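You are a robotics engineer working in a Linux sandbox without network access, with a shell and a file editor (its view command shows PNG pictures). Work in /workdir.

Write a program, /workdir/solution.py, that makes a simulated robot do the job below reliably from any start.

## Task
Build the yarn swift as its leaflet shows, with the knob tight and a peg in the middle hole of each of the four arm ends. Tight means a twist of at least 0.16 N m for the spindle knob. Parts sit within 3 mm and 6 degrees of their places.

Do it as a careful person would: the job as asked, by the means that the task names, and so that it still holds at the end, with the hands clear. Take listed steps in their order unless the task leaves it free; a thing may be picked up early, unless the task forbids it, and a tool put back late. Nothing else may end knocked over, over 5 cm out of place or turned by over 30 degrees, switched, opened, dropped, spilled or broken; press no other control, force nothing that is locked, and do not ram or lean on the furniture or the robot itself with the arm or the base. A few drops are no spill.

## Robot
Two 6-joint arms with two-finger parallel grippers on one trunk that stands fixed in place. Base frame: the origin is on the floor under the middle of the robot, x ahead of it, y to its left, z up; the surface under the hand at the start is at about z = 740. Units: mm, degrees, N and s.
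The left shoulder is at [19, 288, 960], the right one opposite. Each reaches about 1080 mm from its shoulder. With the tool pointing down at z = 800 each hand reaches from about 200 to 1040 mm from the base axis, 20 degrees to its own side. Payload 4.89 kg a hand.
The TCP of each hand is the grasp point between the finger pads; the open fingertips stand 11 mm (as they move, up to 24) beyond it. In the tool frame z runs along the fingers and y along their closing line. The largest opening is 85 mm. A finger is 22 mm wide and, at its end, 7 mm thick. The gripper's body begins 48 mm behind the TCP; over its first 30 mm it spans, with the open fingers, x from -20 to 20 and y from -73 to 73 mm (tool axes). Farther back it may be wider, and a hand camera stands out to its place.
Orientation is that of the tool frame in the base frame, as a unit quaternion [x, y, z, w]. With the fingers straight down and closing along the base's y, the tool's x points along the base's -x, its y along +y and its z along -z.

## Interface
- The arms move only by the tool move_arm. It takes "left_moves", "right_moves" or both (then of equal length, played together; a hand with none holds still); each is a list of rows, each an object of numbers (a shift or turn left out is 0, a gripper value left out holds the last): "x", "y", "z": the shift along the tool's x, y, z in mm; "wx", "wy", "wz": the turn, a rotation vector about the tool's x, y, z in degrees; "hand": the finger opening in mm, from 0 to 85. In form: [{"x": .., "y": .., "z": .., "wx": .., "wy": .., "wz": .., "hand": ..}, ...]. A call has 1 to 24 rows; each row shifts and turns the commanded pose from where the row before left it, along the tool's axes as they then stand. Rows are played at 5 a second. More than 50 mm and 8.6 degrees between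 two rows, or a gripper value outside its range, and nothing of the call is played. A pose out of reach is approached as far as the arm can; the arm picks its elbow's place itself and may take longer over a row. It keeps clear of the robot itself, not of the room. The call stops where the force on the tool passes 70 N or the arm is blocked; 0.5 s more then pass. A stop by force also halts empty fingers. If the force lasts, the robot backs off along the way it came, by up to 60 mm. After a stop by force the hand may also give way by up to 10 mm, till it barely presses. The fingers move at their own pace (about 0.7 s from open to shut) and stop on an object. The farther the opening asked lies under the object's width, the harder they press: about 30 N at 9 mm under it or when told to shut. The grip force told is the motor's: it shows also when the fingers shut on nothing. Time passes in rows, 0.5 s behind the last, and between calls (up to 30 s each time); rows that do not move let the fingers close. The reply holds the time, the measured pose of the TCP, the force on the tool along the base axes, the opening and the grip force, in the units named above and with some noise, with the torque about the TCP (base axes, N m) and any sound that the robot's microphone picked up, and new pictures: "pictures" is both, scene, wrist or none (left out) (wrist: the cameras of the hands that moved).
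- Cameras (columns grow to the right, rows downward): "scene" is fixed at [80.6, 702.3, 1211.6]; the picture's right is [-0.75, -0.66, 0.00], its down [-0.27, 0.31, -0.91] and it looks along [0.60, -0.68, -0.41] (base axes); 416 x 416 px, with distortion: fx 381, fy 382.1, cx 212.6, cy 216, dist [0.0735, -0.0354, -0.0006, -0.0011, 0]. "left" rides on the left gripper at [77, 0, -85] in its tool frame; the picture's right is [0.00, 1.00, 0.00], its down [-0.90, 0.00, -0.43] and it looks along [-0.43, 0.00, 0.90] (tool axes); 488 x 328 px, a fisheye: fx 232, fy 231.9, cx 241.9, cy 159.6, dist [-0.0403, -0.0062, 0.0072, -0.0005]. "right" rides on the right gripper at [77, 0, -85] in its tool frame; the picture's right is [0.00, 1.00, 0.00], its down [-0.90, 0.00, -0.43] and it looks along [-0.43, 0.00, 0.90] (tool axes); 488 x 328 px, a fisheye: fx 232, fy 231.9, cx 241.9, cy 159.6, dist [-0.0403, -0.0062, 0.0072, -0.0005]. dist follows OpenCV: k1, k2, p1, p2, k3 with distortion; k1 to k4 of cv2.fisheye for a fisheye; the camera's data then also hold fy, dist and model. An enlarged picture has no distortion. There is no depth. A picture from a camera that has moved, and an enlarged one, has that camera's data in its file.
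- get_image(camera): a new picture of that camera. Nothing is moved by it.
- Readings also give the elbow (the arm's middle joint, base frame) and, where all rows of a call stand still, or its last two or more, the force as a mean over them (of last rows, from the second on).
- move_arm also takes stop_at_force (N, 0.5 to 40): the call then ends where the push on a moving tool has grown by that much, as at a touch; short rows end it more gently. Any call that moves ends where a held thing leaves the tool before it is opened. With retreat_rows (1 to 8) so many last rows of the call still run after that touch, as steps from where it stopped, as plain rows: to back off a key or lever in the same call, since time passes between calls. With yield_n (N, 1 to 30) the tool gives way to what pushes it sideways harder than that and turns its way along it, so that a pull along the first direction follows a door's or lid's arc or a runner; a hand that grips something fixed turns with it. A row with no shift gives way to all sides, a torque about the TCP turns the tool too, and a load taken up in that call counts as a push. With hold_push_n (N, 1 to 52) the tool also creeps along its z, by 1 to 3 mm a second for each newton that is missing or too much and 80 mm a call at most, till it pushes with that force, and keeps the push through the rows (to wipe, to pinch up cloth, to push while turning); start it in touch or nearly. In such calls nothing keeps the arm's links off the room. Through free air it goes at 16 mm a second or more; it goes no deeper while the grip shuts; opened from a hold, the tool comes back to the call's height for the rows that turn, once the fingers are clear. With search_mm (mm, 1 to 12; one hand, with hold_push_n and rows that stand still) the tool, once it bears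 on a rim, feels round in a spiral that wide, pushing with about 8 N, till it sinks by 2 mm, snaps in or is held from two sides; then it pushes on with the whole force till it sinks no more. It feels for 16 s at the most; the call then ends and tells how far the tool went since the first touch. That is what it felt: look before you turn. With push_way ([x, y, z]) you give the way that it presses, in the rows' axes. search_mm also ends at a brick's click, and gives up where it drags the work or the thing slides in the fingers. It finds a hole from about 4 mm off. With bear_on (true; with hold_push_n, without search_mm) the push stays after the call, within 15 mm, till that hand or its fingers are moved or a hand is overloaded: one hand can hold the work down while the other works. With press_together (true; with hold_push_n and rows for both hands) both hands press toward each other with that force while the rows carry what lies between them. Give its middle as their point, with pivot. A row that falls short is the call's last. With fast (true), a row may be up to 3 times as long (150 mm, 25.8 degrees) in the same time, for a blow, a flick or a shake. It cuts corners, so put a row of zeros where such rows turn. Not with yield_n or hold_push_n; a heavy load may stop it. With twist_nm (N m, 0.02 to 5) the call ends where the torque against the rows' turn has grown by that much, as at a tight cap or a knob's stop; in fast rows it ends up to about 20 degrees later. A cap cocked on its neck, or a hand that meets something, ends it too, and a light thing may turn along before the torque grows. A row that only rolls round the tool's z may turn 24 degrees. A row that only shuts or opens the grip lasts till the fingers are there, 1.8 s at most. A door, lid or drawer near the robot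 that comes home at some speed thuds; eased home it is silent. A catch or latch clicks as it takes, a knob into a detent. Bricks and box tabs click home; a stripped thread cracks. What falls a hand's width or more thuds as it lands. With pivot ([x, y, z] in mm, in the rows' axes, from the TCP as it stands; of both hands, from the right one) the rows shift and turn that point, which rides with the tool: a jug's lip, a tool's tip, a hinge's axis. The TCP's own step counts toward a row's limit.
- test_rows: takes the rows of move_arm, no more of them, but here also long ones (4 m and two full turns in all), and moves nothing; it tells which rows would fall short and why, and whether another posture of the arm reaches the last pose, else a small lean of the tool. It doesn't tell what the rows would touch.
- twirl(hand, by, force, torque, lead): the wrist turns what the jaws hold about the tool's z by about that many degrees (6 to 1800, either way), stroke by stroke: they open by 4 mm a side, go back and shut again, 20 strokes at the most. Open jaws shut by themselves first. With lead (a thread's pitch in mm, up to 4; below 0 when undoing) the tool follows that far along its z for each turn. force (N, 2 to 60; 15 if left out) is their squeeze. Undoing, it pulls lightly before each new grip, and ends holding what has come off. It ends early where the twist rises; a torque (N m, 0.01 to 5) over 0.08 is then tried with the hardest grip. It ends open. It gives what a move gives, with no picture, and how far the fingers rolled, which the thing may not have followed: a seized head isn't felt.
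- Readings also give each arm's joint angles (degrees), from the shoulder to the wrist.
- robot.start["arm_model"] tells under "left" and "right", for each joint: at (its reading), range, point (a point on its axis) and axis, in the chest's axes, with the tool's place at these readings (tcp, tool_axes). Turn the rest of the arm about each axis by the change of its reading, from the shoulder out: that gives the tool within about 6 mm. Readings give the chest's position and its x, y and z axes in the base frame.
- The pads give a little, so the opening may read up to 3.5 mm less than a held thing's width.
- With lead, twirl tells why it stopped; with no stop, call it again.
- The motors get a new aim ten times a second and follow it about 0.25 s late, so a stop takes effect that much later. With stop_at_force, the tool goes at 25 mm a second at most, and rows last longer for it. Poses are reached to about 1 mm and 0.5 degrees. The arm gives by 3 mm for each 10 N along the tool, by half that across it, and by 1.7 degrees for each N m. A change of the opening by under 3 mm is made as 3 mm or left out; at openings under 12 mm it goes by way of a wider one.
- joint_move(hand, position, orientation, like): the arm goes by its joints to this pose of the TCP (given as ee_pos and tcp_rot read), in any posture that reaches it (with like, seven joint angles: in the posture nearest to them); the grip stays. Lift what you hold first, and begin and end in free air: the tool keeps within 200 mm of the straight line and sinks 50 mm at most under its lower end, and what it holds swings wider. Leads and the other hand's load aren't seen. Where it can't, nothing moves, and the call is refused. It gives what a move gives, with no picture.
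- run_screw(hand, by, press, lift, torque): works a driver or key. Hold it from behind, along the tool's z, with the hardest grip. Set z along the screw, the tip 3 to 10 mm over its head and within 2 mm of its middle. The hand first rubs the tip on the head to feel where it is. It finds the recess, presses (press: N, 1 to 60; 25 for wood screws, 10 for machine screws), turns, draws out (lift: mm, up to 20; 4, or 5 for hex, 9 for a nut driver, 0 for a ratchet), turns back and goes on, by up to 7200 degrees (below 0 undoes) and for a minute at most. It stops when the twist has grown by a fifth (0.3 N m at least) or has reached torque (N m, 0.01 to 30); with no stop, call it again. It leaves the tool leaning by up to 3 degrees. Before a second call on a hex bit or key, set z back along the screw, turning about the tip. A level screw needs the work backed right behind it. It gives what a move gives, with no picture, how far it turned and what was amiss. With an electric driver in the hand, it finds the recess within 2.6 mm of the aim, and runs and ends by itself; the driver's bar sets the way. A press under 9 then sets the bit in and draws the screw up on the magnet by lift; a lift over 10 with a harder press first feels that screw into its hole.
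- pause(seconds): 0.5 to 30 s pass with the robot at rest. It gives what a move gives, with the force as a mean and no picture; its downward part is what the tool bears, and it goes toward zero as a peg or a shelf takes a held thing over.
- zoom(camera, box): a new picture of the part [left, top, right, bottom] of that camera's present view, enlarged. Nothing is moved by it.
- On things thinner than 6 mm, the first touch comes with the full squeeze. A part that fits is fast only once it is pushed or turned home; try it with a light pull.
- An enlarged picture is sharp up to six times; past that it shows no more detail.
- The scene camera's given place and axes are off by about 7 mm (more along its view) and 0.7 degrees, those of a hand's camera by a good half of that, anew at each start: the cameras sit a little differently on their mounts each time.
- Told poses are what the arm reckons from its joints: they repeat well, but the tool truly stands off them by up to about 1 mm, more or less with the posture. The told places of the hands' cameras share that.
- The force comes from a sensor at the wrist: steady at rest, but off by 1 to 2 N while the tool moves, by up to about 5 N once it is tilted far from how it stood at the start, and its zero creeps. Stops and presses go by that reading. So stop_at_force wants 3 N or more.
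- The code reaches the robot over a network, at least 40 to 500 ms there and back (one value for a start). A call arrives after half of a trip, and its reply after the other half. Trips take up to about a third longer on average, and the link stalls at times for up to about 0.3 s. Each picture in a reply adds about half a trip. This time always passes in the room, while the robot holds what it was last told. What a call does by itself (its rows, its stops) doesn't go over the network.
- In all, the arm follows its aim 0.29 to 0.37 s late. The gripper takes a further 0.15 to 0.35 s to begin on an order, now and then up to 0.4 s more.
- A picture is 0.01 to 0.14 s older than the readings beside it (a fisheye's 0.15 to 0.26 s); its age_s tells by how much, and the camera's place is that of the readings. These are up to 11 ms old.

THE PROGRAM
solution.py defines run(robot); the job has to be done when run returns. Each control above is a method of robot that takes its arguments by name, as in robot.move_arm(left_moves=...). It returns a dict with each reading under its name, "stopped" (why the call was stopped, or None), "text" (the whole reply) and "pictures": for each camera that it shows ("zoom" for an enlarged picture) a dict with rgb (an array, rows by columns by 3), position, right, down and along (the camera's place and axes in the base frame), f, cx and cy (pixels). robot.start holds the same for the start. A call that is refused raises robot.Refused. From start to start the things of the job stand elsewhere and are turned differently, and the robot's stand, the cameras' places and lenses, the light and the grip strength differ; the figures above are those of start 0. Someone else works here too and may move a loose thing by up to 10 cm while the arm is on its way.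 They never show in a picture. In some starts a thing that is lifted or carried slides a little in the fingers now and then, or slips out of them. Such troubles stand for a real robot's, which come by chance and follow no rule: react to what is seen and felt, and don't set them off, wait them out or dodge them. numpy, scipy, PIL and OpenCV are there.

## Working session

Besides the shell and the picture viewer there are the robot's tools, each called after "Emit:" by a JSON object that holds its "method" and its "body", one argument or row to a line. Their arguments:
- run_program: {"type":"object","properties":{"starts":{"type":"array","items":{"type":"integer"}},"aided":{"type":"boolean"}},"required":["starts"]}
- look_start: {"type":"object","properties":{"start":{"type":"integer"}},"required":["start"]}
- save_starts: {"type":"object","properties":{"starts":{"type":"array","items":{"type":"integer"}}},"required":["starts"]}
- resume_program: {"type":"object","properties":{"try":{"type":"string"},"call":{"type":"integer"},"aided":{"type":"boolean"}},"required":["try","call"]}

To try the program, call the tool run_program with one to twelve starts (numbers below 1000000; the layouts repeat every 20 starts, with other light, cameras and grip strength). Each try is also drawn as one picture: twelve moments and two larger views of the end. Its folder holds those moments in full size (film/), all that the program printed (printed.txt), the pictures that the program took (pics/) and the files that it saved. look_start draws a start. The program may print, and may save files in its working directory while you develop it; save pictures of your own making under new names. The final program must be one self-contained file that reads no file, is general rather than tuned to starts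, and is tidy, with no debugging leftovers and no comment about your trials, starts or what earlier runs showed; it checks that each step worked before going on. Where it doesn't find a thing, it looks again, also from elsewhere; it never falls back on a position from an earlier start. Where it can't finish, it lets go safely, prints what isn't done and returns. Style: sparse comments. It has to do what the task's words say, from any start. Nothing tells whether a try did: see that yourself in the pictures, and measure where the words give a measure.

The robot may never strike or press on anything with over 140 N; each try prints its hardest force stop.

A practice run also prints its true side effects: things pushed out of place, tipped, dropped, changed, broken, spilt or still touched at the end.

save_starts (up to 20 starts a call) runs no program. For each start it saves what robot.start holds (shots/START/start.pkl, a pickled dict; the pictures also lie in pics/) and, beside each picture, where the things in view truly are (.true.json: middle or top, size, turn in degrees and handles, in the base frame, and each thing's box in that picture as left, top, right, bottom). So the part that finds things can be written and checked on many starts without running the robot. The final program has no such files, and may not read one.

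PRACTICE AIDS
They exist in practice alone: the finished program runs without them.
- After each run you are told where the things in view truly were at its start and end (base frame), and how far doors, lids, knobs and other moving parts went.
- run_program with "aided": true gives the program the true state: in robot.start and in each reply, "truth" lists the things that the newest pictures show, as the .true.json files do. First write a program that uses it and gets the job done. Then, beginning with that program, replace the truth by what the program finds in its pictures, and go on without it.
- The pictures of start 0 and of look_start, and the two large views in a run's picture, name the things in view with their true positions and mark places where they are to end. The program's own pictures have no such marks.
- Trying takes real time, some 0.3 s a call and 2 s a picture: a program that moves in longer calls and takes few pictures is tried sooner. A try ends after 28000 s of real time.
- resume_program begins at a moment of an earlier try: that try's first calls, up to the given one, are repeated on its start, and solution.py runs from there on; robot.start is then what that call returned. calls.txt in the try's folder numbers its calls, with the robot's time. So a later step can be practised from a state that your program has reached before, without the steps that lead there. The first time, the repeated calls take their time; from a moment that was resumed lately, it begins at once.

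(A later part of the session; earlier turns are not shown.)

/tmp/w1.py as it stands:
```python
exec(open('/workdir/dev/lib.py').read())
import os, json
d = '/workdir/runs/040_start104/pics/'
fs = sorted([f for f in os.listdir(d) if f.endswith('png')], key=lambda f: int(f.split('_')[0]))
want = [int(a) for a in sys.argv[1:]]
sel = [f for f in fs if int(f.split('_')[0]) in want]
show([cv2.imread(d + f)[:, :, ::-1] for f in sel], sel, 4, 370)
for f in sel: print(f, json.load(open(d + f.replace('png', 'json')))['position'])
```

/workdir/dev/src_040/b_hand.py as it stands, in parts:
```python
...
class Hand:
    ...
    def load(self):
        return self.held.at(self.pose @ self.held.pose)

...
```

View /workdir/m.png

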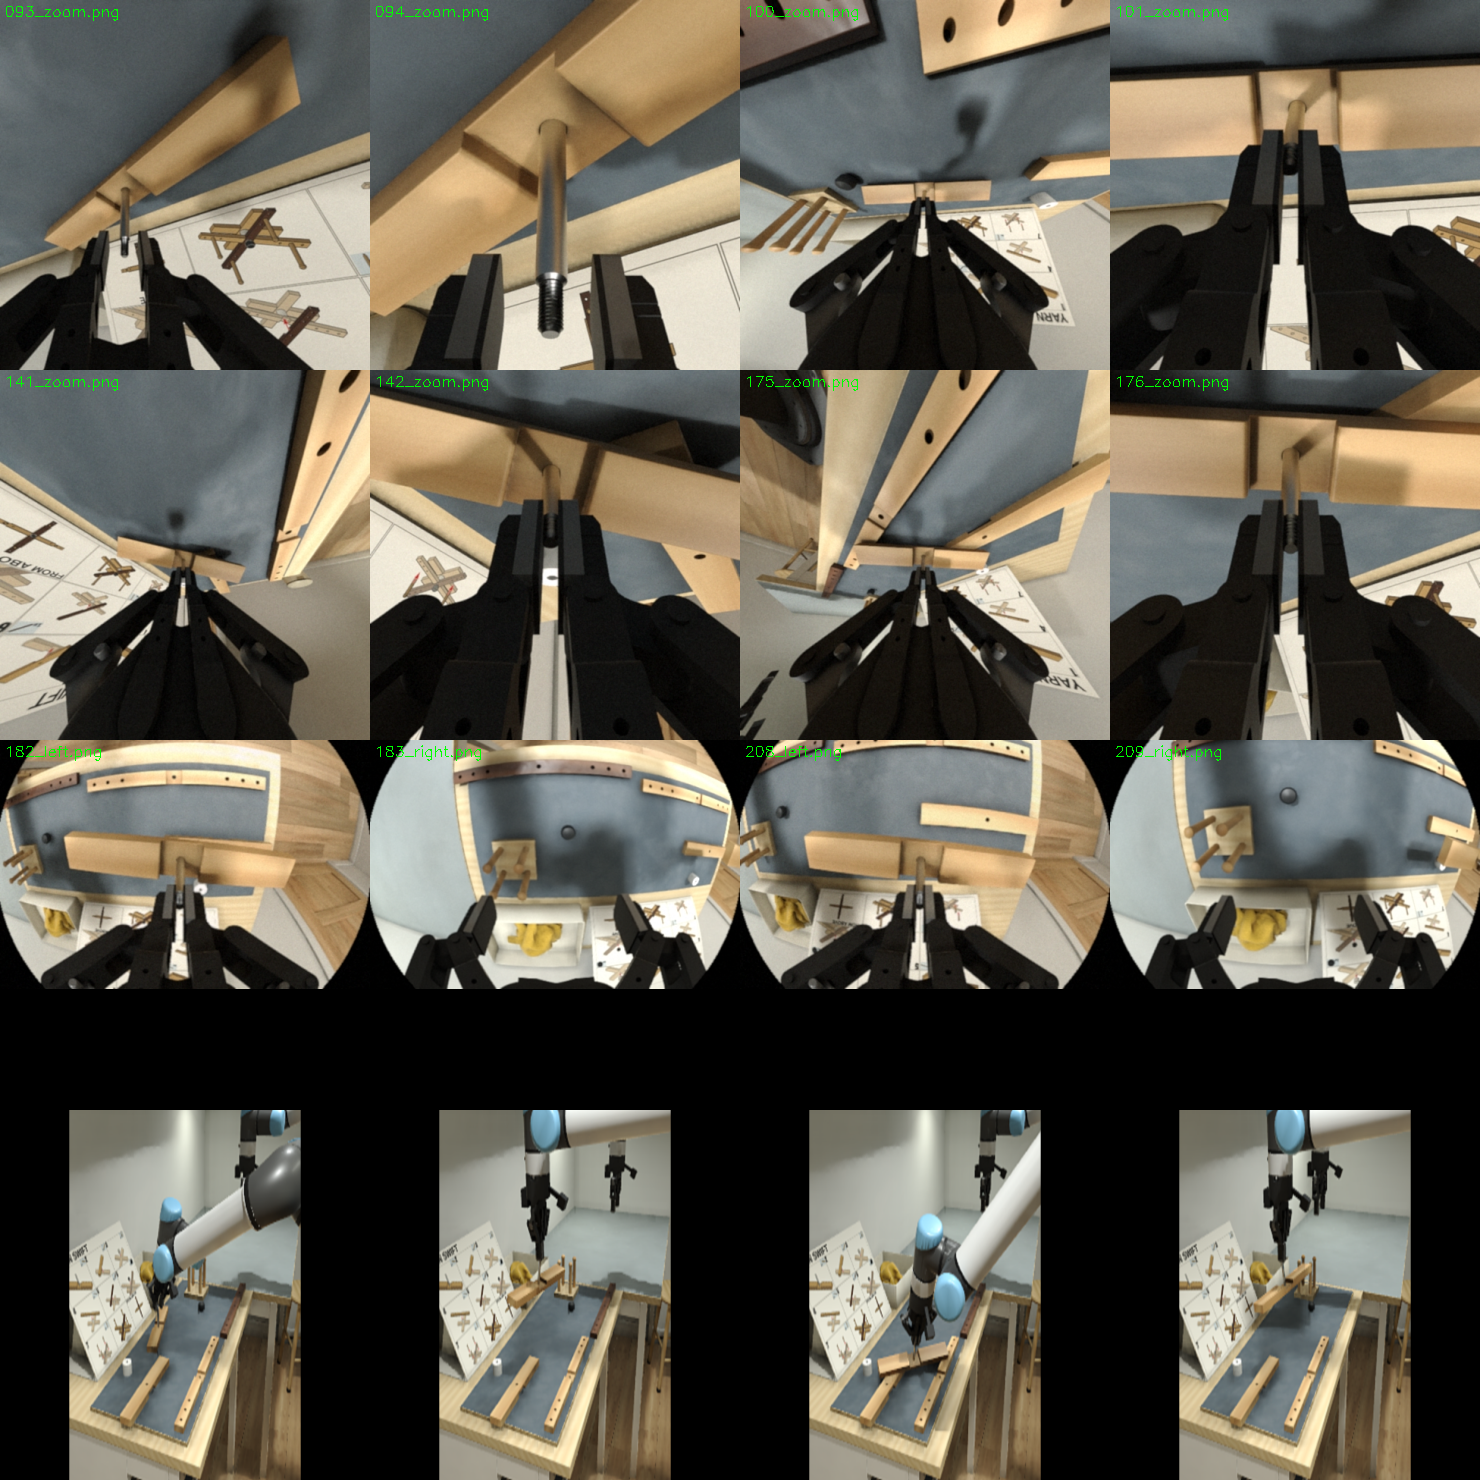

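```bash
cd /workdir && python3 /tmp/w1.py 213 214 216 220 221 227 228 236 | cut -c1-60; python3 -c "
import json
print(json.load(open('/workdir/runs/040_start104/pics/220_zoom.json')))"
```

```text
213_zoom.png [727.3, -109.4, 1096.5]
214_zoom.png [730.8, 229.5, 1094.7]
216_zoom.png [727.3, -109.4, 1096.5]
220_zoom.png [710.8, 112.8, 899.3]
221_zoom.png [710.8, 112.7, 899.3]
227_left.png [651.4, 272.0, 1134.0]
228_right.png [646.9, -148.2, 1136.6]
236_zoom.png [651.4, 272.0, 1134.0]
{'position': [710.8, 112.8, 899.3], 'right': [-0.5048, 0.8632, 0.0045], 'down': [0.5705, 0.3298, 0.7522], 'along': [0.6478, 0.3823, -0.6589], 'f': 113.8, 'cx': 243.8, 'cy': 243.8, 'age_s': 0.218}
```

View /workdir/m.png

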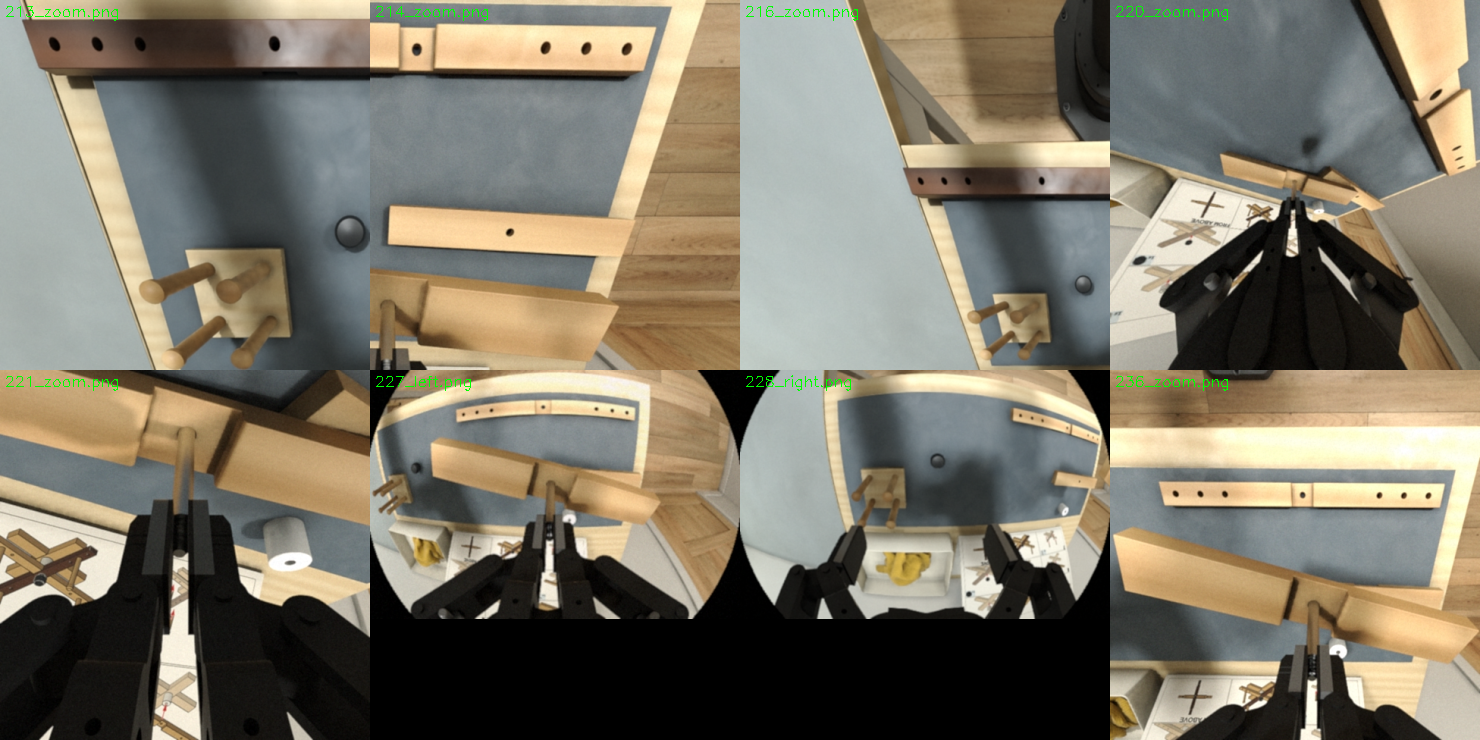

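```bash
cd /workdir && wc -l src/*.py && cat dev/build.sh && cat dev/ed.py && cat src/a_base.py src/b_hand.py
```

```text
   89 src/a_base.py
  155 src/b_hand.py
  189 src/c_shapes.py
  111 src/d_fit.py
   70 src/e_find.py
  616 src/f_bench.py
  391 src/g_job.py
 1621 total
cd /workdir
if [ "$1" = final ]; then cat src/[a-g]_*.py | grep -v '#dev$' > solution.py
else cat src/[a-g]_*.py dev/devhead.py dev/devtail.py > solution.py; fi
python3 -m py_compile solution.py && wc -l solution.py
def sub(path, old, new, count=1):
    path = '/workdir/' + path; s = open(path).read()
    assert s.count(old) == count, (path, old[:70], s.count(old))
    open(path, 'w').write(s.replace(old, new))
def block(path, start, end, new):
    path = '/workdir/' + path; s = open(path).read()
    assert s.count(start) == 1, (path, start, s.count(start))
    i = s.index(start); j = s.index(end, i + 1) if end else len(s)
    open(path, 'w').write(s[:i] + new + s[j:])
"""Builds the yarn swift: feet, collar, arms, knob and four pegs. Lengths in mm, angles in degrees."""
from collections import Counter, namedtuple
from contextlib import suppress
from copy import copy
from functools import cache, cached_property
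from heapq import nlargest
from itertools import islice, product
from operator import itemgetter

import cv2
import numpy as np
from scipy.linalg import eigvalsh
from scipy.ndimage import gaussian_filter, gaussian_filter1d
from scipy.optimize import least_squares
from scipy.spatial.transform import Rotation

Y, Z = np.eye(3)[1:]
MAT_Z = 751.0


class Trouble(Exception):
    """A step did not work out."""


# ---------------------------------------------------------------- poses (4 x 4 matrices)

def shift(x=0.0, y=0.0, z=0.0):
    T = np.eye(4)
    T[:3, 3] = x, y, z
    return T


def turn(axis, angle, about=(0, 0, 0)):
    T = np.eye(4)
    T[:3, :3] = Rotation.from_rotvec(np.asarray(axis, float) * angle, degrees=True).as_matrix()
    T[:3, 3] = about - T[:3, :3] @ about
    return T


def level(x, y, z, yaw=0.0):
    return shift(x, y, z) @ turn(Z, yaw)


def nudge(d):
    return shift(*d[:3]) @ turn(d[3:], 1.0)


def inv(T):
    return np.linalg.inv(T)


def apply(T, points):
    return np.asarray(points, float) @ T[:3, :3].T + T[:3, 3]


def rotvec(T):
    return Rotation.from_matrix(T[:3, :3]).as_rotvec(degrees=True)


def yaw_of(T):
    return np.degrees(np.arctan2(T[1, 0], T[0, 0]))


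def lean_of(T):
    return np.degrees(np.arccos(np.clip(T[2, 2], -1, 1)))


def wrap(angle, period=360):
    return (angle + period / 2) % period - period / 2


def norm(v):
    return np.linalg.norm(v, axis=-1)


def unit(v):
    return v / np.maximum(norm(v), 1e-9)[..., None]


def ring(count):
    a = np.linspace(0, 2 * np.pi, count, endpoint=False)
    return np.c_[np.cos(a), np.sin(a), 0 * a]


def lattice(xs, ys):
    return np.stack(np.meshgrid(xs, ys, [0.0], indexing='ij'), -1)[:, :, 0]


DOWN = turn(Y, 180)


# ---------------------------------------------------------------- cameras and hands

class View:
    """A picture with its camera, corrected by the error of the camera's mount."""

    def __init__(self, picture, mount=np.zeros(6), blinds=()):
        self.picture, self.blinds = picture, blinds
        self.rgb = picture['rgb'].astype(np.float32)
        self.told = np.eye(4)
        self.told[:3] = np.c_[picture['right'], picture['down'], picture['along'], picture['position']]
        self.correct(mount)

    def correct(self, mount):
        self.pose = self.told @ nudge(mount)
        self.eye = self.pose[:3, 3]
        return self

    def project(self, points):
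        pic = self.picture
        c = (np.asarray(points, float) - self.eye) @ self.pose[:3, :3]
        r = np.maximum(np.hypot(c[..., 0], c[..., 1]), 1e-9)
        k = pic.get('dist')
        if pic.get('model') == 'fisheye':
            t = np.minimum(np.arctan2(r, c[..., 2]), 1.4)
            bent = t * (1 + k[0] * t**2 + k[1] * t**4 + k[2] * t**6 + k[3] * t**8)
        else:
            bent = t = np.minimum(r / np.maximum(c[..., 2], 1e-9), 1.2 if k is not None else 20)
            if k is not None:
                bent = t * (1 + k[0] * t**2 + k[1] * t**4)
        return c[..., :2] * (bent / r)[..., None] * [pic['f'], pic.get('fy', pic['f'])] + [pic['cx'], pic['cy']]

    def shows(self, uv):
        return ((uv > 3) & (uv < np.subtract(self.rgb.shape[1::-1], 4))).all(-1)

    def sample(self, uv):
        flat = uv.reshape(len(uv), -1, 2).astype(np.float32)
        colours = cv2.remap(self.rgb, flat[..., 0], flat[..., 1], cv2.INTER_LINEAR, borderMode=cv2.BORDER_REPLICATE)
        return colours.reshape(*uv.shape[:-1], 3)


REACH, ROLL = 800, 165


class Hand:
    def __init__(self, robot, side):
        self.robot, self.side, self.sign = robot, side, 1 if side == 'left' else -1
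        self.mount, self.calibrated, self.held = np.zeros(6), False, None
        self.lens = View(robot.start['pictures'][side])
        self.read(robot.start)
        self.camera = inv(self.pose) @ self.lens.told
        self.aim = self.pose

    def read(self, reply):
        def value(name):
            return np.array(reply[f'{self.side}_{name}'], float)
        self.pose = shift(*value('ee_pos'))
        self.pose[:3, :3] = Rotation.from_quat(value('tcp_rot')).as_matrix()
        self.force, self.twist, self.width = value('contact_force'), value('moment')[2], float(value('width'))
        self.stopped = reply['stopped']

    def posture(self, T):
        """How far the arm is stretched at these tool poses (817 is straight), and the angle of its last joint."""
        T = np.asarray(T)
        wrist = T[..., :3, 3] - 242 * T[..., :3, 2] - [60, 420 * self.sign, 960]
        offset = self.sign * np.arcsin(np.minimum(1, 134 / norm(wrist[..., :2])))
        swing = np.arctan2(wrist[..., 1], wrist[..., 0]) + offset
        out = np.stack([np.cos(swing), np.sin(swing), 0 * swing], -1)
        link = unit(np.cross(np.cross(Z, out), T[..., :3, 2]))
        end = wrist + 100 * link
        roll = np.arctan2((T[..., :3, 1] * link).sum(-1), (T[..., :3, 0] * link).sum(-1))
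        return np.hypot((end * out).sum(-1), end[..., 2]), self.sign * np.degrees(roll)

    @property
    def load(self):
        return self.held.at(self.pose @ self.held.pose)

    def send(self, rows, **options):
        """Plays the rows and tells whether they ran to their end."""
        self.read(self.robot.move_arm(**{f'{self.side}_moves': rows}, **options))
        if self.stopped or 'hold_push_n' in options or norm((self.pose - self.aim)[:3, 3]) > 8:
            self.aim = self.pose
        if self.held and (self.width < WIDTHS[self.held.kind] - 6 or 'left the tool' in (self.stopped or '')):
            kind, self.held = self.held.kind, None
            raise Trouble(f'the {kind} slipped out of the fingers')
        if self.stopped and not options:
            raise Trouble(f'the {self.side} hand was stopped: {self.stopped}')
        return not self.stopped

    def follow(self, poses, opening=None, **options):
        for first in range(0, len(poses), 24):
            rows = []
            for T in poses[first:first + 24]:
                step, self.aim = inv(self.aim) @ T, T
                rows.append(dict(zip(('x', 'y', 'z', 'wx', 'wy', 'wz'), map(float, (*step[:3, 3], *rotvec(step))))))
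            if opening is not None:
                rows[0]['hand'] = float(opening)
            if not self.send(rows, **options):
                return False
        return True

    def line(self, start, goal, step=45.0):
        """Poses on the straight way, turning the way round that the last joint allows."""
        spin = rotvec(inv(start) @ goal)
        if abs(self.posture(start)[1] - self.sign * spin[2] - self.posture(goal)[1]) > 180:
            spin = spin - 360 * unit(spin)
        way = goal[:3, 3] - start[:3, 3]
        count = int(np.ceil(max(1, norm(way) / step, norm(spin) / min(step / 2.5, 8))))
        return [shift(*way * k / count) @ start @ turn(spin, k / count) for k in range(1, count + 1)]

    def move(self, *goals, step=45.0, settle=0, **options):
        """Goes through the goals. Once settled, it allows for where the hand, or its load, really stands."""
        poses = [self.aim]
        for goal in goals:
            poses += self.line(poses[-1], goal, step) + [goal]
        done = self.follow(poses[1:-1] + [goal] * settle, **options)
        if settle:
            note('  lands', (self.pose - self.aim)[:3, 3]) if norm((self.pose - self.aim)[:3, 3]) > 2 else None  #dev
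            miss = (self.pose - self.aim) @ (self.held.pose if self.held else shift())
            self.aim = shift(*0.6 * miss[:3, 3]) @ self.aim
        return done

    def rise(self, height, **options):
        return self.move(shift(z=height) @ self.aim, **options)

    def arrive(self, goal):
        """Goes to a pose as exactly as it can. The arm skips tiny turns, so it comes in from aside."""
        self.move(shift(z=4) @ goal @ turn((1, 1, 1), 1.2), goal, settle=1)
        note('arrive', (self.pose - goal)[:3, 3], rotvec(inv(goal) @ self.pose))  #dev
        self.move(goal)

    def roll(self, angle, step):
        count = max(1, int(np.ceil(abs(angle) / step)))
        self.aim = self.aim @ turn(Z, angle)
        self.send([{'wz': float(angle / count)}] * count)

    def grip(self, opening):
        self.send([{'hand': float(opening)}])

    def body(self):
        return [Thing('hand', self.pose, gripper(round(self.width)))] + ([self.load] if self.held else [])

    def look(self):
        return View(self.robot.get_image(camera=self.side)['pictures'][self.side], self.mount, self.body())

    def zoom(self, points, margin=10):
        """An enlarged picture of these points."""
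        self.lens.told = self.pose @ self.camera
        height, width = self.lens.rgb.shape[:2]
        uv = np.clip(self.lens.correct(self.mount).project(points), 0, [width, height])
        half = min(max(np.ptp(uv, axis=0).max() / 2 + margin, 32), height / 2)
        u, v = np.clip((uv.min(0) + uv.max(0)) / 2, half, [width - half, height - half])
        box = [int(u - half), int(v - half), int(u + half), int(v + half)]
        return View(self.robot.zoom(camera=self.side, box=box)['pictures']['zoom'], self.mount, self.body())
```

```bash
cd /workdir && cat src/f_bench.py
```

```text
# ---------------------------------------------------------------- ways to handle the parts

HOVER, LIFT = 80, 34
Way = namedtuple('Way', 'cost hand thing grip goal')


def over(a, b):
    return np.maximum(a - b, 0)


def cheapest(ways):
    return min(filter(None, ways), key=lambda way: way.cost, default=None)


@cache
def grips(kind, fallen=False):
    """Tool poses to take a part at, in its own frame, and a cost for each."""
    height = {'spindle foot': 39, 'collar': 19, 'knob': 18, 'peg': 67}.get(kind)
    if fallen:
        radius = WIDTHS[kind] / 2
        ways = [(height - (3 if lean <= 90 else 7), 0, 0, sign * lean, (26 if lean == 90 else 32.5) - radius, 0)
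                for lean in (35, 45, 55, 90, 125, 135, 145) for sign in (-1, 1)]
    elif height:
        yaws, leans = [0] if kind in ROUND else range(0, 180, 15), [0] if kind == 'peg' else (0, -22, 22)
        ways = [(height, yaw, 0, lean, 12, abs(lean) / 8) for lean in leans for yaw in yaws]
    else:
        # bars are taken beside their hole
        ways = [(16 + abs(lean) / 8, 0, 24 + 0.4 * WIDTHS[kind] + more, lean, 12, more / 10 + abs(lean) / 8)
                for more, lean in ((0, 0), (18, 0), (0, -20), (20, 20))]
    poses = [level(0, 0, z, yaw) @ DOWN @ shift(-beside) @ turn(Y, lean) @ shift(z=-depth)
             for z, yaw, beside, lean, depth, _ in ways]
    return np.array(poses), np.array(ways)[:, -1]


def alike(kind, pose):
    """The poses that are the same for this part."""
    return [pose @ turn(Z, yaw) for yaw in range(0, 360, 15 if kind in ROUND and abs(pose[2, 2]) > 0.7 else 180)]


def on_side(kind):
    """A round part lying along x, about its middle."""
    return shift(z=WIDTHS[kind] / 2) @ turn(Y, 90) @ shift(z=-SHAPES[kind].high[2] / 2)


def dropped(guess):
    """How a part that was dropped may lie at this place: on its side, upside down, or with an end propped up."""
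    if guess.kind == 'peg':
        ways = [level(0, 0, abs(lean) / 2, yaw) @ turn(Y, lean, 8 * Z) @ on_side('peg')
                for lean in (0, -12, 12) for yaw in (0, 180)]
    elif guess.kind in ROUND:
        ways = [turn(Z, yaw) @ on_side(guess.kind) for yaw in range(0, 360, 20)]
        ways += [turn(Y, 180, 13 * Z)] * (guess.kind == 'knob')
    else:
        ways = [shift(z=12) @ turn(Y, lean) for lean in (-4, 4)]
    return [guess.at(guess.pose @ way) for way in ways]


def awkward(tools, fingers):
    """Whether the hand would touch the mat at these poses, or lie too flat."""
    lowest = (tools[..., 2, :3] @ fingers.T).min(-1) + tools[..., 2, 3]
    return (lowest < MAT_Z + 1) | (tools[..., 2, 2] > -0.5)


def footprint(kind):
    x, y, _ = SHAPES[kind].high
    if kind in ROUND:
        return ring(12) * x + 8 * Z
    return lattice(np.linspace(-x, x, int(x / 7)), (-y, y)).reshape(-1, 3) + 8 * Z


def room(kind, poses, stage):
    """For a part lying at these poses in the swift's frame: its gap, and its hand's, to the swift's first parts."""
    zones = [rod(62, -99, 99)]
    for earlier in ORDER[:stage]:
        x, y, _ = np.abs(apply(SEATS[earlier], SHAPES[earlier].high))
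        zones.append(block(-x, x, -y, y, -99, 99))
    built = [Thing('zone', shift(), Shape(zones))]
    fingers = apply(grips(kind)[0][0], lattice(np.linspace(-20, 20, 3), np.linspace(-66, 66, 7)).reshape(-1, 3))
    yaws = range(0, 180, 30) if kind in ROUND else (0, 180)
    for_hand = [clearance(apply(turn(Z, yaw), fingers), poses, built) for yaw in yaws]
    return np.minimum(clearance(footprint(kind), poses, built), np.max(for_hand, 0))


# ---------------------------------------------------------------- what lies where

class Bench:
    """Keeps track of the things, and moves the hands between them."""

    def __init__(self, robot):
        self.robot = robot
        self.hands = [Hand(robot, 'left'), Hand(robot, 'right')]
        self.mat = self.base = None
        self.loose, self.built, self.filled, self.stuck = [], [], [], []
        self.spin, self.tight = 0.0, False

    def hole(self, end):
        """The mouth of the middle hole in one of the arm ends 0 to 3; the even ones are the pale arm's."""
        return self.base @ turn(Z, self.spin + 90 * end) @ shift(145, 0, 64)

    def stand_places(self):
        return [self.part('stand').pose @ shift(x, y, 16 - TENON) for x, y in product((-30, 30), repeat=2)]

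    def seat(self, kind):
        return self.base @ turn(Z, self.spin if 'arm' in kind else 0) @ SEATS[kind]

    def peg_in(self, end):
        return Thing('peg', self.hole(end) @ shift(z=-TENON))

    def empty(self):
        return [end for end in range(4) if end not in self.filled]

    def swift(self):
        return [Thing(kind, self.seat(kind)) for kind in self.built] + [self.peg_in(end) for end in self.filled]

    def part(self, kind):
        return next((thing for thing in self.loose if thing.kind == kind), None)

    def take_off(self, part):
        self.loose = [thing for thing in self.loose if thing.kind != part.kind or norm(thing.place - part.place) > 25]

    def things(self, but=None):
        rest = copy(self)
        if but:
            rest.take_off(but)
        return rest.loose + self.swift() + [Thing('behind', self.mat)]

    def all_but(self, word):
        return [thing for thing in self.things() if word not in thing.kind]

    def loads(self):
        return [hand.load for hand in self.hands if hand.held]

    def fixtures(self):
        return [thing for thing in self.things() if thing.kind not in SEATS]

    def nearest(self, place):
        return min(self.hands, key=lambda hand: norm(hand.pose[:3, 3] - place))

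    def routes(self, start, goal):
        """Lists of stops between two poses, the most direct first."""
        yield [start, goal]
        low, high = sorted((start[2, 3], goal[2, 3]))
        for height in [*np.arange(high, 1120, 15), *np.arange(high - 30, low, -30)]:
            up, over = (shift(z=height - T[2, 3]) @ T for T in (start, goal))
            way = over[:3, 3] - up[:3, 3]
            for bend in ([], [shift(*way) @ up], [shift(*-way) @ over]):
                yield [start] * int(height < start[2, 3]) + [up, *bend, over] + [goal] * int(height < goal[2, 3])

    def route(self, hand, goal, opening=None):
        """A low way to a pose that is clear of everything: its margin, and its stops or None."""
        points = gripper(round(max(hand.width, opening or 0))).surface
        points = np.r_[points, hand.held.surface] if hand.held else points
        best, route = 3, None
        for stops in self.routes(hand.aim, goal):
            poses = stops[:1] + [T for a, b in zip(stops, stops[1:]) for T in hand.line(a, b, 12)]
            merit = min(12, REACH + 17 - hand.posture(poses)[0].max())
            if merit > best + 0.5 and (merit := min(merit, clearance(points, poses, self.things()).min())) > best + 0.5:
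                best, route = merit, stops
            if best > 11.5:
                break
        return best, route

    def travel(self, hand, goal, opening=None):
        if opening and opening < hand.width - 8:
            hand.grip(opening)
        margin, route = self.route(hand, goal, opening)
        if route is None:
            raise Trouble(f'no clear way for the {hand.side} hand')
        note('travel', hand.side, margin, route[0][2, 3], len(route)) if margin < 11.5 else None  #dev
        stops = [b for a, b in zip([hand.aim, *route], route) if not np.allclose(a, b) and not np.allclose(b, goal)]
        hand.move(*stops, goal, step=22 if hand.held else 45, opening=opening, settle=2)

    def rest(self, hand):
        goal = self.mat @ level(-150, 430 * hand.sign, 270) @ DOWN
        if norm((hand.pose - goal)[:3, 3]) > 30:
            self.travel(hand, goal)

    def give_way_to(self, hand):
        self.rest(self.hands[1 - self.hands.index(hand)])


class Lookout(Bench):
    """Finds and measures the things."""

    def find_mat(self):
        views = [View(picture) for picture in self.robot.start['pictures'].values()]
        for spread in (200, 320, None):
            found = next(candidates('mat', views, shift(680, 0, MAT_Z), (450, 800), np.arange(-15, 16, 1.5), 6), None)
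            note('mat', found and (say(found[0].pose), found[1]))  #dev
            if found and found[1] > 0.28:
                self.mat = found[0].pose
                return
            if spread is None:
                raise Trouble('the mat with the parts was not found')
            for hand in self.hands:
                hand.move(level(620, spread * hand.sign, 1100) @ DOWN, settle=2)
            views = [hand.look() for hand in self.hands]

    def survey(self, wanted):
        """Finds the wanted things anew, and looks from other places for what is missing."""
        missing, known = list(wanted), self.loose
        self.loose = [thing for thing in known if thing.kind not in wanted]
        for x, y, z, yaw in ((-40, 210, 300, 0), (40, 170, 260, 0), (-50, 300, 230, -25), (-20, 150, 280, 40)):
            for hand in self.hands:
                lookout = self.mat @ level(x, y * hand.sign, z, yaw * hand.sign) @ DOWN
                self.travel(hand, lookout, None if hand.held else 85)
            views = [hand.look() for hand in self.hands]
            if 'stand' in missing:
                found = next(candidates('mat', views, self.mat, (230, 470), np.arange(-2, 2.1, 0.5)), None)
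                self.mat = found[0].pose if found else self.mat
            missing = [kind for kind in missing if not self.find(kind, views)]
            if not missing:
                return
        self.loose += [thing for thing in known if thing.kind in missing]
        raise Trouble('not found: ' + ', '.join(missing))

    def find(self, kind, views):
        if kind == 'swift':
            return self.find_swift(views)
        if kind == 'peg':
            return self.find_pegs(views)
        due = self.built and ORDER[:len(self.built) + 1] == [*self.built, kind]
        if due and self.find_on_spindle(self.nearest(self.base[:3, 3]), kind):
            return True
        thing = self.spot(kind, views, self.things())
        self.loose += [thing] * bool(thing)
        return bool(thing)

    def guesses(self, kind, views, others, height):
        """The likeliest places for a thing at this height: as first seen, as fitted, and the nearest hand."""
        taken = [thing for thing in others if height == 0 and thing.place[2] < MAT_Z + 5]
        found = candidates(kind, views, self.mat @ shift(z=height), (225, 465), np.arange(0, 180, 3))
        free = [(score - 0.15 * (np.abs(apply(inv(self.mat), guess.place)[:2]) > (170, 410)).any(), guess)
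                for guess, score in islice(found, 40) if all(thing.gap(guess.place + 5 * Z) > 8 for thing in taken)]
        ranked = []
        for score, guess in nlargest(12 if kind in ROUND else 3, free, itemgetter(0)):
            eye = min(views, key=lambda view: norm(view.eye - guess.place))
            trial = dropped(guess)[0] if kind == 'peg' else guess
            thing, share = recognise([trial], eye, (10, 10, 0, 0, 0, 3), others)
            ranked.append((score + share * (1 if kind in ROUND else 0.3), guess, thing, self.hands[views.index(eye)]))
        return [entry[1:] for entry in nlargest(3, ranked, itemgetter(0))]

    def spot(self, kind, views, others, height=0):
        """Searches the mat for a thing, and confirms it in an enlarged picture. A dropped part may lie on another."""
        best, merit = None, 0.55
        adrift = kind == 'peg' or (kind in WIDTHS and kind not in self.built and self.base is not None)
        heights = (0, 17) if adrift else (height,)
        for guess, thing, hand in (entry for z in heights for entry in self.guesses(kind, views, others, z)):
            view = hand.zoom(thing.surface)
            thing, share = recognise([thing], view, thing.play(4, 0 if hand.calibrated else 9), others)
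            if adrift and (share < 0.8 or kind == 'peg'):
                trials = dropped(guess)
                awry, better = recognise(trials, view, trials[0].play(12), others)
                note('awry', kind, say(awry.pose), better, off(awry))  #dev
                if better > max(share + 0.1, 0.72) or kind == 'peg':
                    thing, share = awry, better
            note('spot', kind, hand.side, say(thing.pose), share, off(thing))  #dev
            if share > merit and 'foot' in kind:
                # only the spindle tells the two feet apart
                share *= self.sees(hand, Thing('spindle', thing.pose), others) == (kind == 'spindle foot')
            if share > merit:
                best, merit = thing, share
            if merit > (0.8 if adrift else 0.55):
                break
        return best

    def sees(self, hand, thing, others, tip=0, least=0.42):
        """Whether a slender thing stands at about this pose."""
        share = recognise([thing], hand.zoom(thing.surface), (2 + tip, 2 + tip, 2 * tip, tip, tip, 0), others)[1]
        note('sees', thing.kind, share)  #dev
        return share > least

    def find_on_spindle(self, hand, kind):
        """Looks for the next part on the spindle. Seated, it counts as built; caught higher up, as loose."""
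        seat, others = self.seat(kind), self.things()
        views, fits = self.close_ups(hand, Thing(kind, seat)), []
        spread = 1.5, 1.5, 9, 1.5, 1.5, 0 if kind in ROUND else 5
        # the first arm turns freely and may have swung
        for yaw in sorted(range(-88, 90, 8), key=abs) if kind == 'pale arm' else [0]:
            heights = 4, max(60 - SEATS[kind][2, 3], 8)
            fits += [fit(Thing(kind, seat @ level(0, 0, z, yaw)), views, spread, others) for z in heights]
            found, share = best_of(fits)
            if share > 0.75:
                break
        note('on spindle', kind, say(inv(seat) @ found.pose), share, off(found))  #dev
        if share < 0.5:
            return False
        if found.place[2] > seat[2, 3] + (12 if kind == 'knob' else 4):
            self.loose.append(found)
            return True
        self.built.append(kind)
        self.spin += yaw_of(inv(seat) @ found.pose) * ('arm' in kind)
        return True

    def find_pegs(self, views):
        """Pegs stand in their stand or in the arms, unless one has fallen."""
        def missing():
            return 4 - sum(thing.kind == 'peg' for thing in self.things() + self.loads())

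        if not self.part('stand'):
            return False
        self.loose = [thing for thing in self.loose if thing.kind != 'peg']
        hand = self.nearest(self.part('stand').place)
        for pose in sorted(self.stand_places(), key=lambda T: norm((T - hand.pose @ hand.camera)[:3, 3])):
            if missing() and self.sees(hand, Thing('peg', pose), self.things()):
                self.loose.append(Thing('peg', pose))
        for end in self.empty() if 'knob' in self.built else ():
            if missing() and self.sees(self.nearest(self.hole(end)[:3, 3]), self.peg_in(end), self.things(), 3, 0.6):
< truncated lines 311-342 >
...ale arm')) if 'pale arm' in self.built else None

    def close_ups(self, hand, thing, middle=0):
        """An enlarged picture of a thing, and of a long one's middle as well."""
        points, out = thing.surface, norm(thing.shape.surface[:, :2] - [middle, 0])
        return [hand.zoom(points[out < radius]) for radius in ((140,) if thing.kind in ROUND else (140, 36))]

    def look_twice(self, hand, goal, thing, middle=0):
        """Goes to a pose by way of one beside it, where the load hides less, with close-ups from both."""
        sides = [goal @ shift(y=y) for y in (-45, 45)]
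        beside = max(sides, key=lambda T: self.route(hand, T)[0] - norm((T - hand.aim)[:3, 3]) / 200)
        views = []
        for stop in (beside, goal):
            self.travel(hand, stop)
            views += self.close_ups(hand, thing, middle)
        return views

    def inspect(self, thing, views, spread, others, least=0.5):
        """Measures a thing where it is expected."""
        found, share = fit(thing, views, spread, others)
        note('see', thing.kind, say(inv(thing.pose) @ found.pose), share, off(found))  #dev
        if share < least:
            raise Trouble(f'the {thing.kind} is not where it should be')
        return found

    def top(self):
        return self.arms() or self.feet()

    def locate(self, views, play=4):
        """Measures where the swift stands and how its arms are turned."""
        if arms := self.arms():
            tip = 3 if self.filled else 1
            self.follow_arm(arms, self.inspect(arms, views, (5, 5, 1, tip, tip, play), self.all_but('arm')))
        spread = (0.3, 0.3, 1, 0, 0, play) if arms else (6, 6, 0.5, 0, 0, play)
        found = self.inspect(self.feet(), views, spread, self.all_but('foot'), 0.3 if arms else 0.5)
        self.spin = wrap(self.spin - wrap(yaw_of(found.pose) - yaw_of(self.base))) if arms else 0.0
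        self.base = level(*found.place[:2], MAT_Z, yaw_of(found.pose))

    def follow_arm(self, expected, found):
        self.spin = wrap(self.spin + wrap(yaw_of(found.pose) - yaw_of(expected.pose)))
        self.base = shift(*(found.place - expected.place)[:2]) @ self.base

    def measure_load(self, hand, swing=5):
        """Measures how the held part sits between the fingers. Mostly it can only have sunk or swung."""
        load = hand.load
        views = self.close_ups(hand, load)
        for view in views:
            view.blinds = view.blinds[:1]
        pads = level(*apply(hand.pose, 12 * Z), np.degrees(np.arctan2(hand.pose[0, 1], -hand.pose[1, 1])))
        found, share = fit(load, views, (0, 1, 14 if load.kind == 'peg' else 5, 0.7, swing, 0.7), [], pads)
        note('load', load.kind, say(inv(load.pose) @ found.pose), share, off(found))  #dev
        if share < 0.65:
            again, better = fit(load, views, (10, 1, 15, 1, 20, 3), [], pads)
            note('load again', say(inv(load.pose) @ again.pose), better, off(again))  #dev
            if better > share + 0.12:
                found, share = again, better
        if share > 0.4:
            hand.held = found.at(inv(hand.pose) @ found.pose)
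        return share > 0.4

    def calibrate(self, hand):
        arm = self.part('pale arm')
        arm = arm.at(level(*arm.place[:2], MAT_Z, yaw_of(arm.pose)))
        end = np.sign(arm.pose[1, 0]) * hand.sign
        holes = np.array([(end * x, 0, 16) for x in ARM_HOLES[-3:]], float)
        self.give_way_to(hand)
        views = []
        for yaw, back in ((-90, (70, 40, 162)), (0, (70, -40, 162)), (90, (70, 40, 162)),
                          (90, (30, 0, 75)), (0, (30, 0, 75)), (-90, (30, 0, 75))):
            self.travel(hand, level(*apply(arm.pose, holes[1]), yaw) @ DOWN @ shift(*-np.array(back)))
            views.append(hand.zoom(apply(arm.pose, holes), 20))
        mount = calibrate_mount(views, arm, holes)
        if mount is None:
            raise Trouble(f'the {hand.side} camera could not be calibrated')
        hand.mount, hand.calibrated = mount, True


class Planner(Lookout):
    """Chooses places, hands and grips."""

    def __init__(self, robot):
        super().__init__(robot)
        self.random, self.variety = np.random.default_rng(0), 0

    def places(self, xs, ys, yaws=(0,)):
        """Poses on a grid on the mat."""
        shifts = np.array([shift(x, y) for x, y in product(xs, ys)])
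        return (self.mat @ shifts[:, None] @ [turn(Z, yaw) for yaw in yaws]).reshape(-1, 4, 4)

    def at(self, base):
        """How things would stand with the swift there."""
        trial = copy(self)
        trial.base = base
        return trial

    def choose(self, thing, goals, others):
        """The cheapest way to move a part to one of the goals, or None. After setbacks other ways get a chance."""
        starts, (poses, costs) = alike(thing.kind, thing.pose), grips(thing.kind, thing.fallen)
        ends, count = np.array([*starts, *goals])[:, None] @ poses, len(starts)
        fingers = gripper(WIDTHS[thing.kind] + 14).surface
        gaps = clearance(fingers, ends, others)
        barred = (gaps < 2.5) | awkward(ends, fingers)
        ways = []
        for hand in self.hands:
            stretch, roll = hand.posture(shift(z=HOVER) @ ends)
            cost = over(12, gaps)**2 / 12 + over(stretch, 750) / 40 + (roll / 150)**2
            cost += self.random.random(cost.shape) * self.variety
            cost[barred | (stretch > REACH) | (np.abs(roll) > ROLL)] = np.inf
            cost = costs + (cost + stretch / 800)[:count, None] + cost[count:]
            cost += np.abs(roll[:count, None] - roll[count:]) / 300
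            start, goal, grip = np.unravel_index(cost.argmin(), cost.shape)
            if cost.min() < np.inf:
                ways.append(Way(cost.min(), hand, thing.at(starts[start]), poses[grip], goals[goal]))
        return cheapest(ways)

    def spare_spots(self, thing):
        """Free places, the best first, where a part is out of the way and can be fetched again."""
        kind, others = thing.kind, self.things(but=thing)
        if kind == 'peg':
            yield from (T for T in self.stand_places() if all(norm(other.place - T[:3, 3]) > 15 for other in others))
            return
        poses = self.places(range(-156, 157, 6), range(-390, 391, 15), [0] if kind in ROUND else range(0, 180, 15))
        extent = np.abs(inv(self.mat) @ poses)[:, :2] @ [*SHAPES[kind].high, 1]
        poses = poses[(extent < ((155, 395) if kind in ROUND else (173, 442))).all(1)]
        gaps = clearance(footprint(kind), poses, others)
        poses, gaps = poses[gaps > 7], gaps[gaps > 7]
        if kind in ORDER[1:]:
            gaps = np.minimum(gaps, room(kind, inv(self.base) @ poses, ORDER.index(kind)))
        stretch = np.min([hand.posture(poses @ shift(z=110) @ DOWN)[0] for hand in self.hands], 0)
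        cost = norm(poses[:, :3, 3] - thing.place) / 150 + over(24, gaps) / 4 + over(stretch, 700) / 30
        for i in [i for i in np.argsort(cost) if gaps[i] > 7][:60:4]:
            if self.choose(thing.at(poses[i]), alike(kind, self.seat(kind)), self.fixtures()):
                yield poses[i]

    def open_spots(self, thing):
        """Places with room all round for a small part, the nearest first."""
        spots = self.places(range(-120, 121, 30), range(-330, 331, 30))
        spots = spots[clearance(ring(12) * 45 + 8 * Z, spots, self.things(but=thing)) > 25]
        return sorted(spots, key=lambda T: norm(T[:3, 3] - thing.place))

    def way_to_spare_spot(self, thing):
        for spot in self.spare_spots(thing):
            if not np.allclose(np.abs(inv(spot) @ thing.pose)[:2], np.eye(4)[:2], atol=[0.1, 0.1, 0.5, 12]):
                if way := self.choose(thing, alike(thing.kind, spot), self.things(but=thing)):
                    return way
        return None

    def way_aside(self, thing):
        """The way to a spare spot. A fallen part that cannot be stood up at once is first laid out in the open."""
        way, others = self.way_to_spare_spot(thing), self.things(but=thing)
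        if way or not thing.fallen:
            return way
        for spot, yaw in product(self.open_spots(thing)[:15:3], range(0, 360, 45)):
            way = self.choose(thing, [spot @ turn(Z, yaw) @ on_side(thing.kind)], others)
            if way and self.after(way).way_to_spare_spot(thing.at(way.goal)):
                return way
        return None

    def after(self, way):
        """How things would stand after this move."""
        trial = copy(self)
        trial.take_off(way.thing)
        if norm((way.goal - self.base)[:2, 3]) < 1:
            trial.built = [*self.built, way.thing.kind]
        else:
            trial.loose.append(way.thing.at(way.goal))
        return trial

    def next_move(self):
        """The way to move the next part of the leaflet, or else one that has to make way or to be stood up."""
        thing, *later = (self.part(kind) for kind in ORDER[len(self.built):])
        for other in later:
            if other.fallen or room(other.kind, [inv(self.base) @ other.pose], len(self.built) + 1)[0] < 5:
                return self.way_aside(other)
        goals, others = alike(thing.kind, self.seat(thing.kind)), self.things(but=thing)
        if not thing.fallen and (way := self.choose(thing, goals, others)):
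            return way
        for other in later:
            if not thing.fallen and self.choose(thing, goals, [t for t in others if t is not other]):
                return self.way_aside(other)
        return self.way_aside(thing)

    def rehearse(self, limit=80):
        """What it would cost to build the rest of the swift where it stands."""
        trial, total = self, 0 if self.arm_gaps([self.base])[0] > 10 else np.inf
        while len(trial.built) < len(ORDER) and total < limit:
            way = trial.next_move()
            if way is None:
                return np.inf
            trial, total = trial.after(way), total + way.cost + 2
        return total if total < limit else np.inf

    def arm_gaps(self, sites):
        arms = np.concatenate([apply(SEATS[kind], footprint(kind)) for kind in ('pale arm', 'dark arm')])
        return clearance(arms, sites, self.fixtures())

    def turning_gaps(self, sites):
        return clearance(ring(120) * 201 + 45 * Z, sites, self.fixtures())

    def turns_freely(self):
        return self.turning_gaps([self.base])[0] > 6

    def choose_site(self):
        """Where to set the spindle foot down: clear of the fixtures, within reach, and few parts have to make way."""
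        sites = self.places(range(-30, 91, 5), range(-150, 251, 10), range(0, 180, 5))
        feet = np.abs(apply(inv(self.mat), sites[:, None, :3, 3] + 130 * ring(4) @ sites[:, :3, :3].transpose(0, 2, 1)))
        gaps = self.arm_gaps(sites)
        good = (gaps > 12) & (feet[..., 0].max(1) < 160)
        sites, cost = sites[good], over(25, gaps[good]) / 15
        for stage, kind in enumerate(ORDER):
            if stage:
                gaps = room(kind, inv(sites) @ self.part(kind).pose, stage)
                cost += np.where(gaps < 8, 5, over(25, gaps) / 12)
            stretch = np.min([np.maximum(hand.posture(sites @ shift(z=120) @ DOWN)[0],
                                         hand.posture(shift(*self.part(kind).place + 90 * Z) @ DOWN)[0] - 25)
                              for hand in self.hands], 0)
            cost += over(stretch, 740) / 50
        best, site = 50 + 20 * self.variety, None
        for attempt in range(30):
            i = cost.argmin()
            total = self.at(sites[i]).rehearse(best - cost[i]) + cost[i]
            if total < best:
                best, site = total, sites[i]
            if site is not None and attempt >= 5:
                break
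            cost[np.abs(sites - sites[i])[:, :2].reshape(-1, 8) @ [100, 0, 0, 1, 100, 0, 0, 1] < 45] = np.inf
        if site is None:
            raise Trouble('no room for the swift on the mat')
        note('site', say(inv(self.mat) @ site), best)  #dev
        return site

    def turning_site(self, hand):
        """The nearest place where the arms turn all round, and where this hand and the pegs' hand reach."""
        poses = self.places(range(-30, 60, 5), range(-200, 201, 5))
        hubs, gaps = poses[:, :3, 3], self.turning_gaps(poses)
        other = min(self.hands, key=lambda hand: hand.posture(self.part('stand').pose @ DOWN)[0])
        arc = [turn(Z, angle * -other.sign) @ shift(145, 0, 155) @ DOWN for angle in range(135, 300, 20)]
        stretch = other.posture(poses[:, None] @ arc)[0].max(1)
        stretch = np.maximum(stretch, hand.posture(poses @ shift(z=130) @ DOWN)[0])
        cost = over(28, gaps) / 8 + over(stretch, 720) / 30 + norm(hubs - self.base[:3, 3]) / 200
        cost[(gaps < 12) | (stretch > REACH)] = np.inf
        if cost.min() == np.inf:
            raise Trouble('no room for the arms to turn')
        note('turning site', apply(inv(self.mat), hubs[cost.argmin()]), gaps[cost.argmin()], stretch[cost.argmin()])  #dev
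        return hubs[cost.argmin()]

    def way_to_room(self, good):
        """The shortest clear way to drag the swift to a place that passes this test."""
        body = apply(inv(self.base), np.concatenate([thing.surface for thing in self.swift()]))
        others = [*self.loose, Thing('behind', self.mat)]
        least = min(5, clearance(body, [self.base], others)[0] - 0.5)
        for way in sorted((self.places(range(-30, 46, 25), range(-200, 251, 25)) - self.base)[:, :3, 3], key=norm):
            path = [shift(*way * k) @ self.base for k in np.linspace(0, 1, int(norm(way) / 8) + 2)]
            if norm(way) > 20 and clearance(body, path, others).min() > least and good(self.at(path[-1])):
                return way
        raise Trouble('no room to go on, wherever the swift stands')

    def peg_ways(self, spin):
        """For each empty arm end, with the arms turned so, the best way to bring a peg there."""
        trial = copy(self)
        trial.spin, ways = spin, []
        for end in self.empty():
            goals = [trial.hole(end) @ level(0, 0, -TENON, yaw) for yaw in (0, 180)]
            pegs = [thing for thing in self.loose if thing.kind == 'peg' and thing.upright]
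            ways.append(cheapest(trial.choose(peg, goals, trial.things(but=peg)) for peg in pegs))
        return list(filter(None, ways))

    def next_peg(self):
        """The way to move the next peg, or None, and the arms' angle for it: over the feet, or the swift would tip."""
        way = cheapest(self.way_aside(thing) for thing in self.loose if thing.fallen)
        if way or (abs(wrap(self.spin, 90)) < 10 and (way := cheapest(self.peg_ways(self.spin)))):
            return way, self.spin
        ways = {spin: self.peg_ways(spin) for spin in (0, 180, 90, -90) if abs(wrap(spin - self.spin)) > 9}
        spin = max(ways, key=lambda spin: len(ways[spin]) - spin % 180 / 200 - abs(wrap(spin - self.spin)) / 900)
        return cheapest(ways[spin]), spin
```

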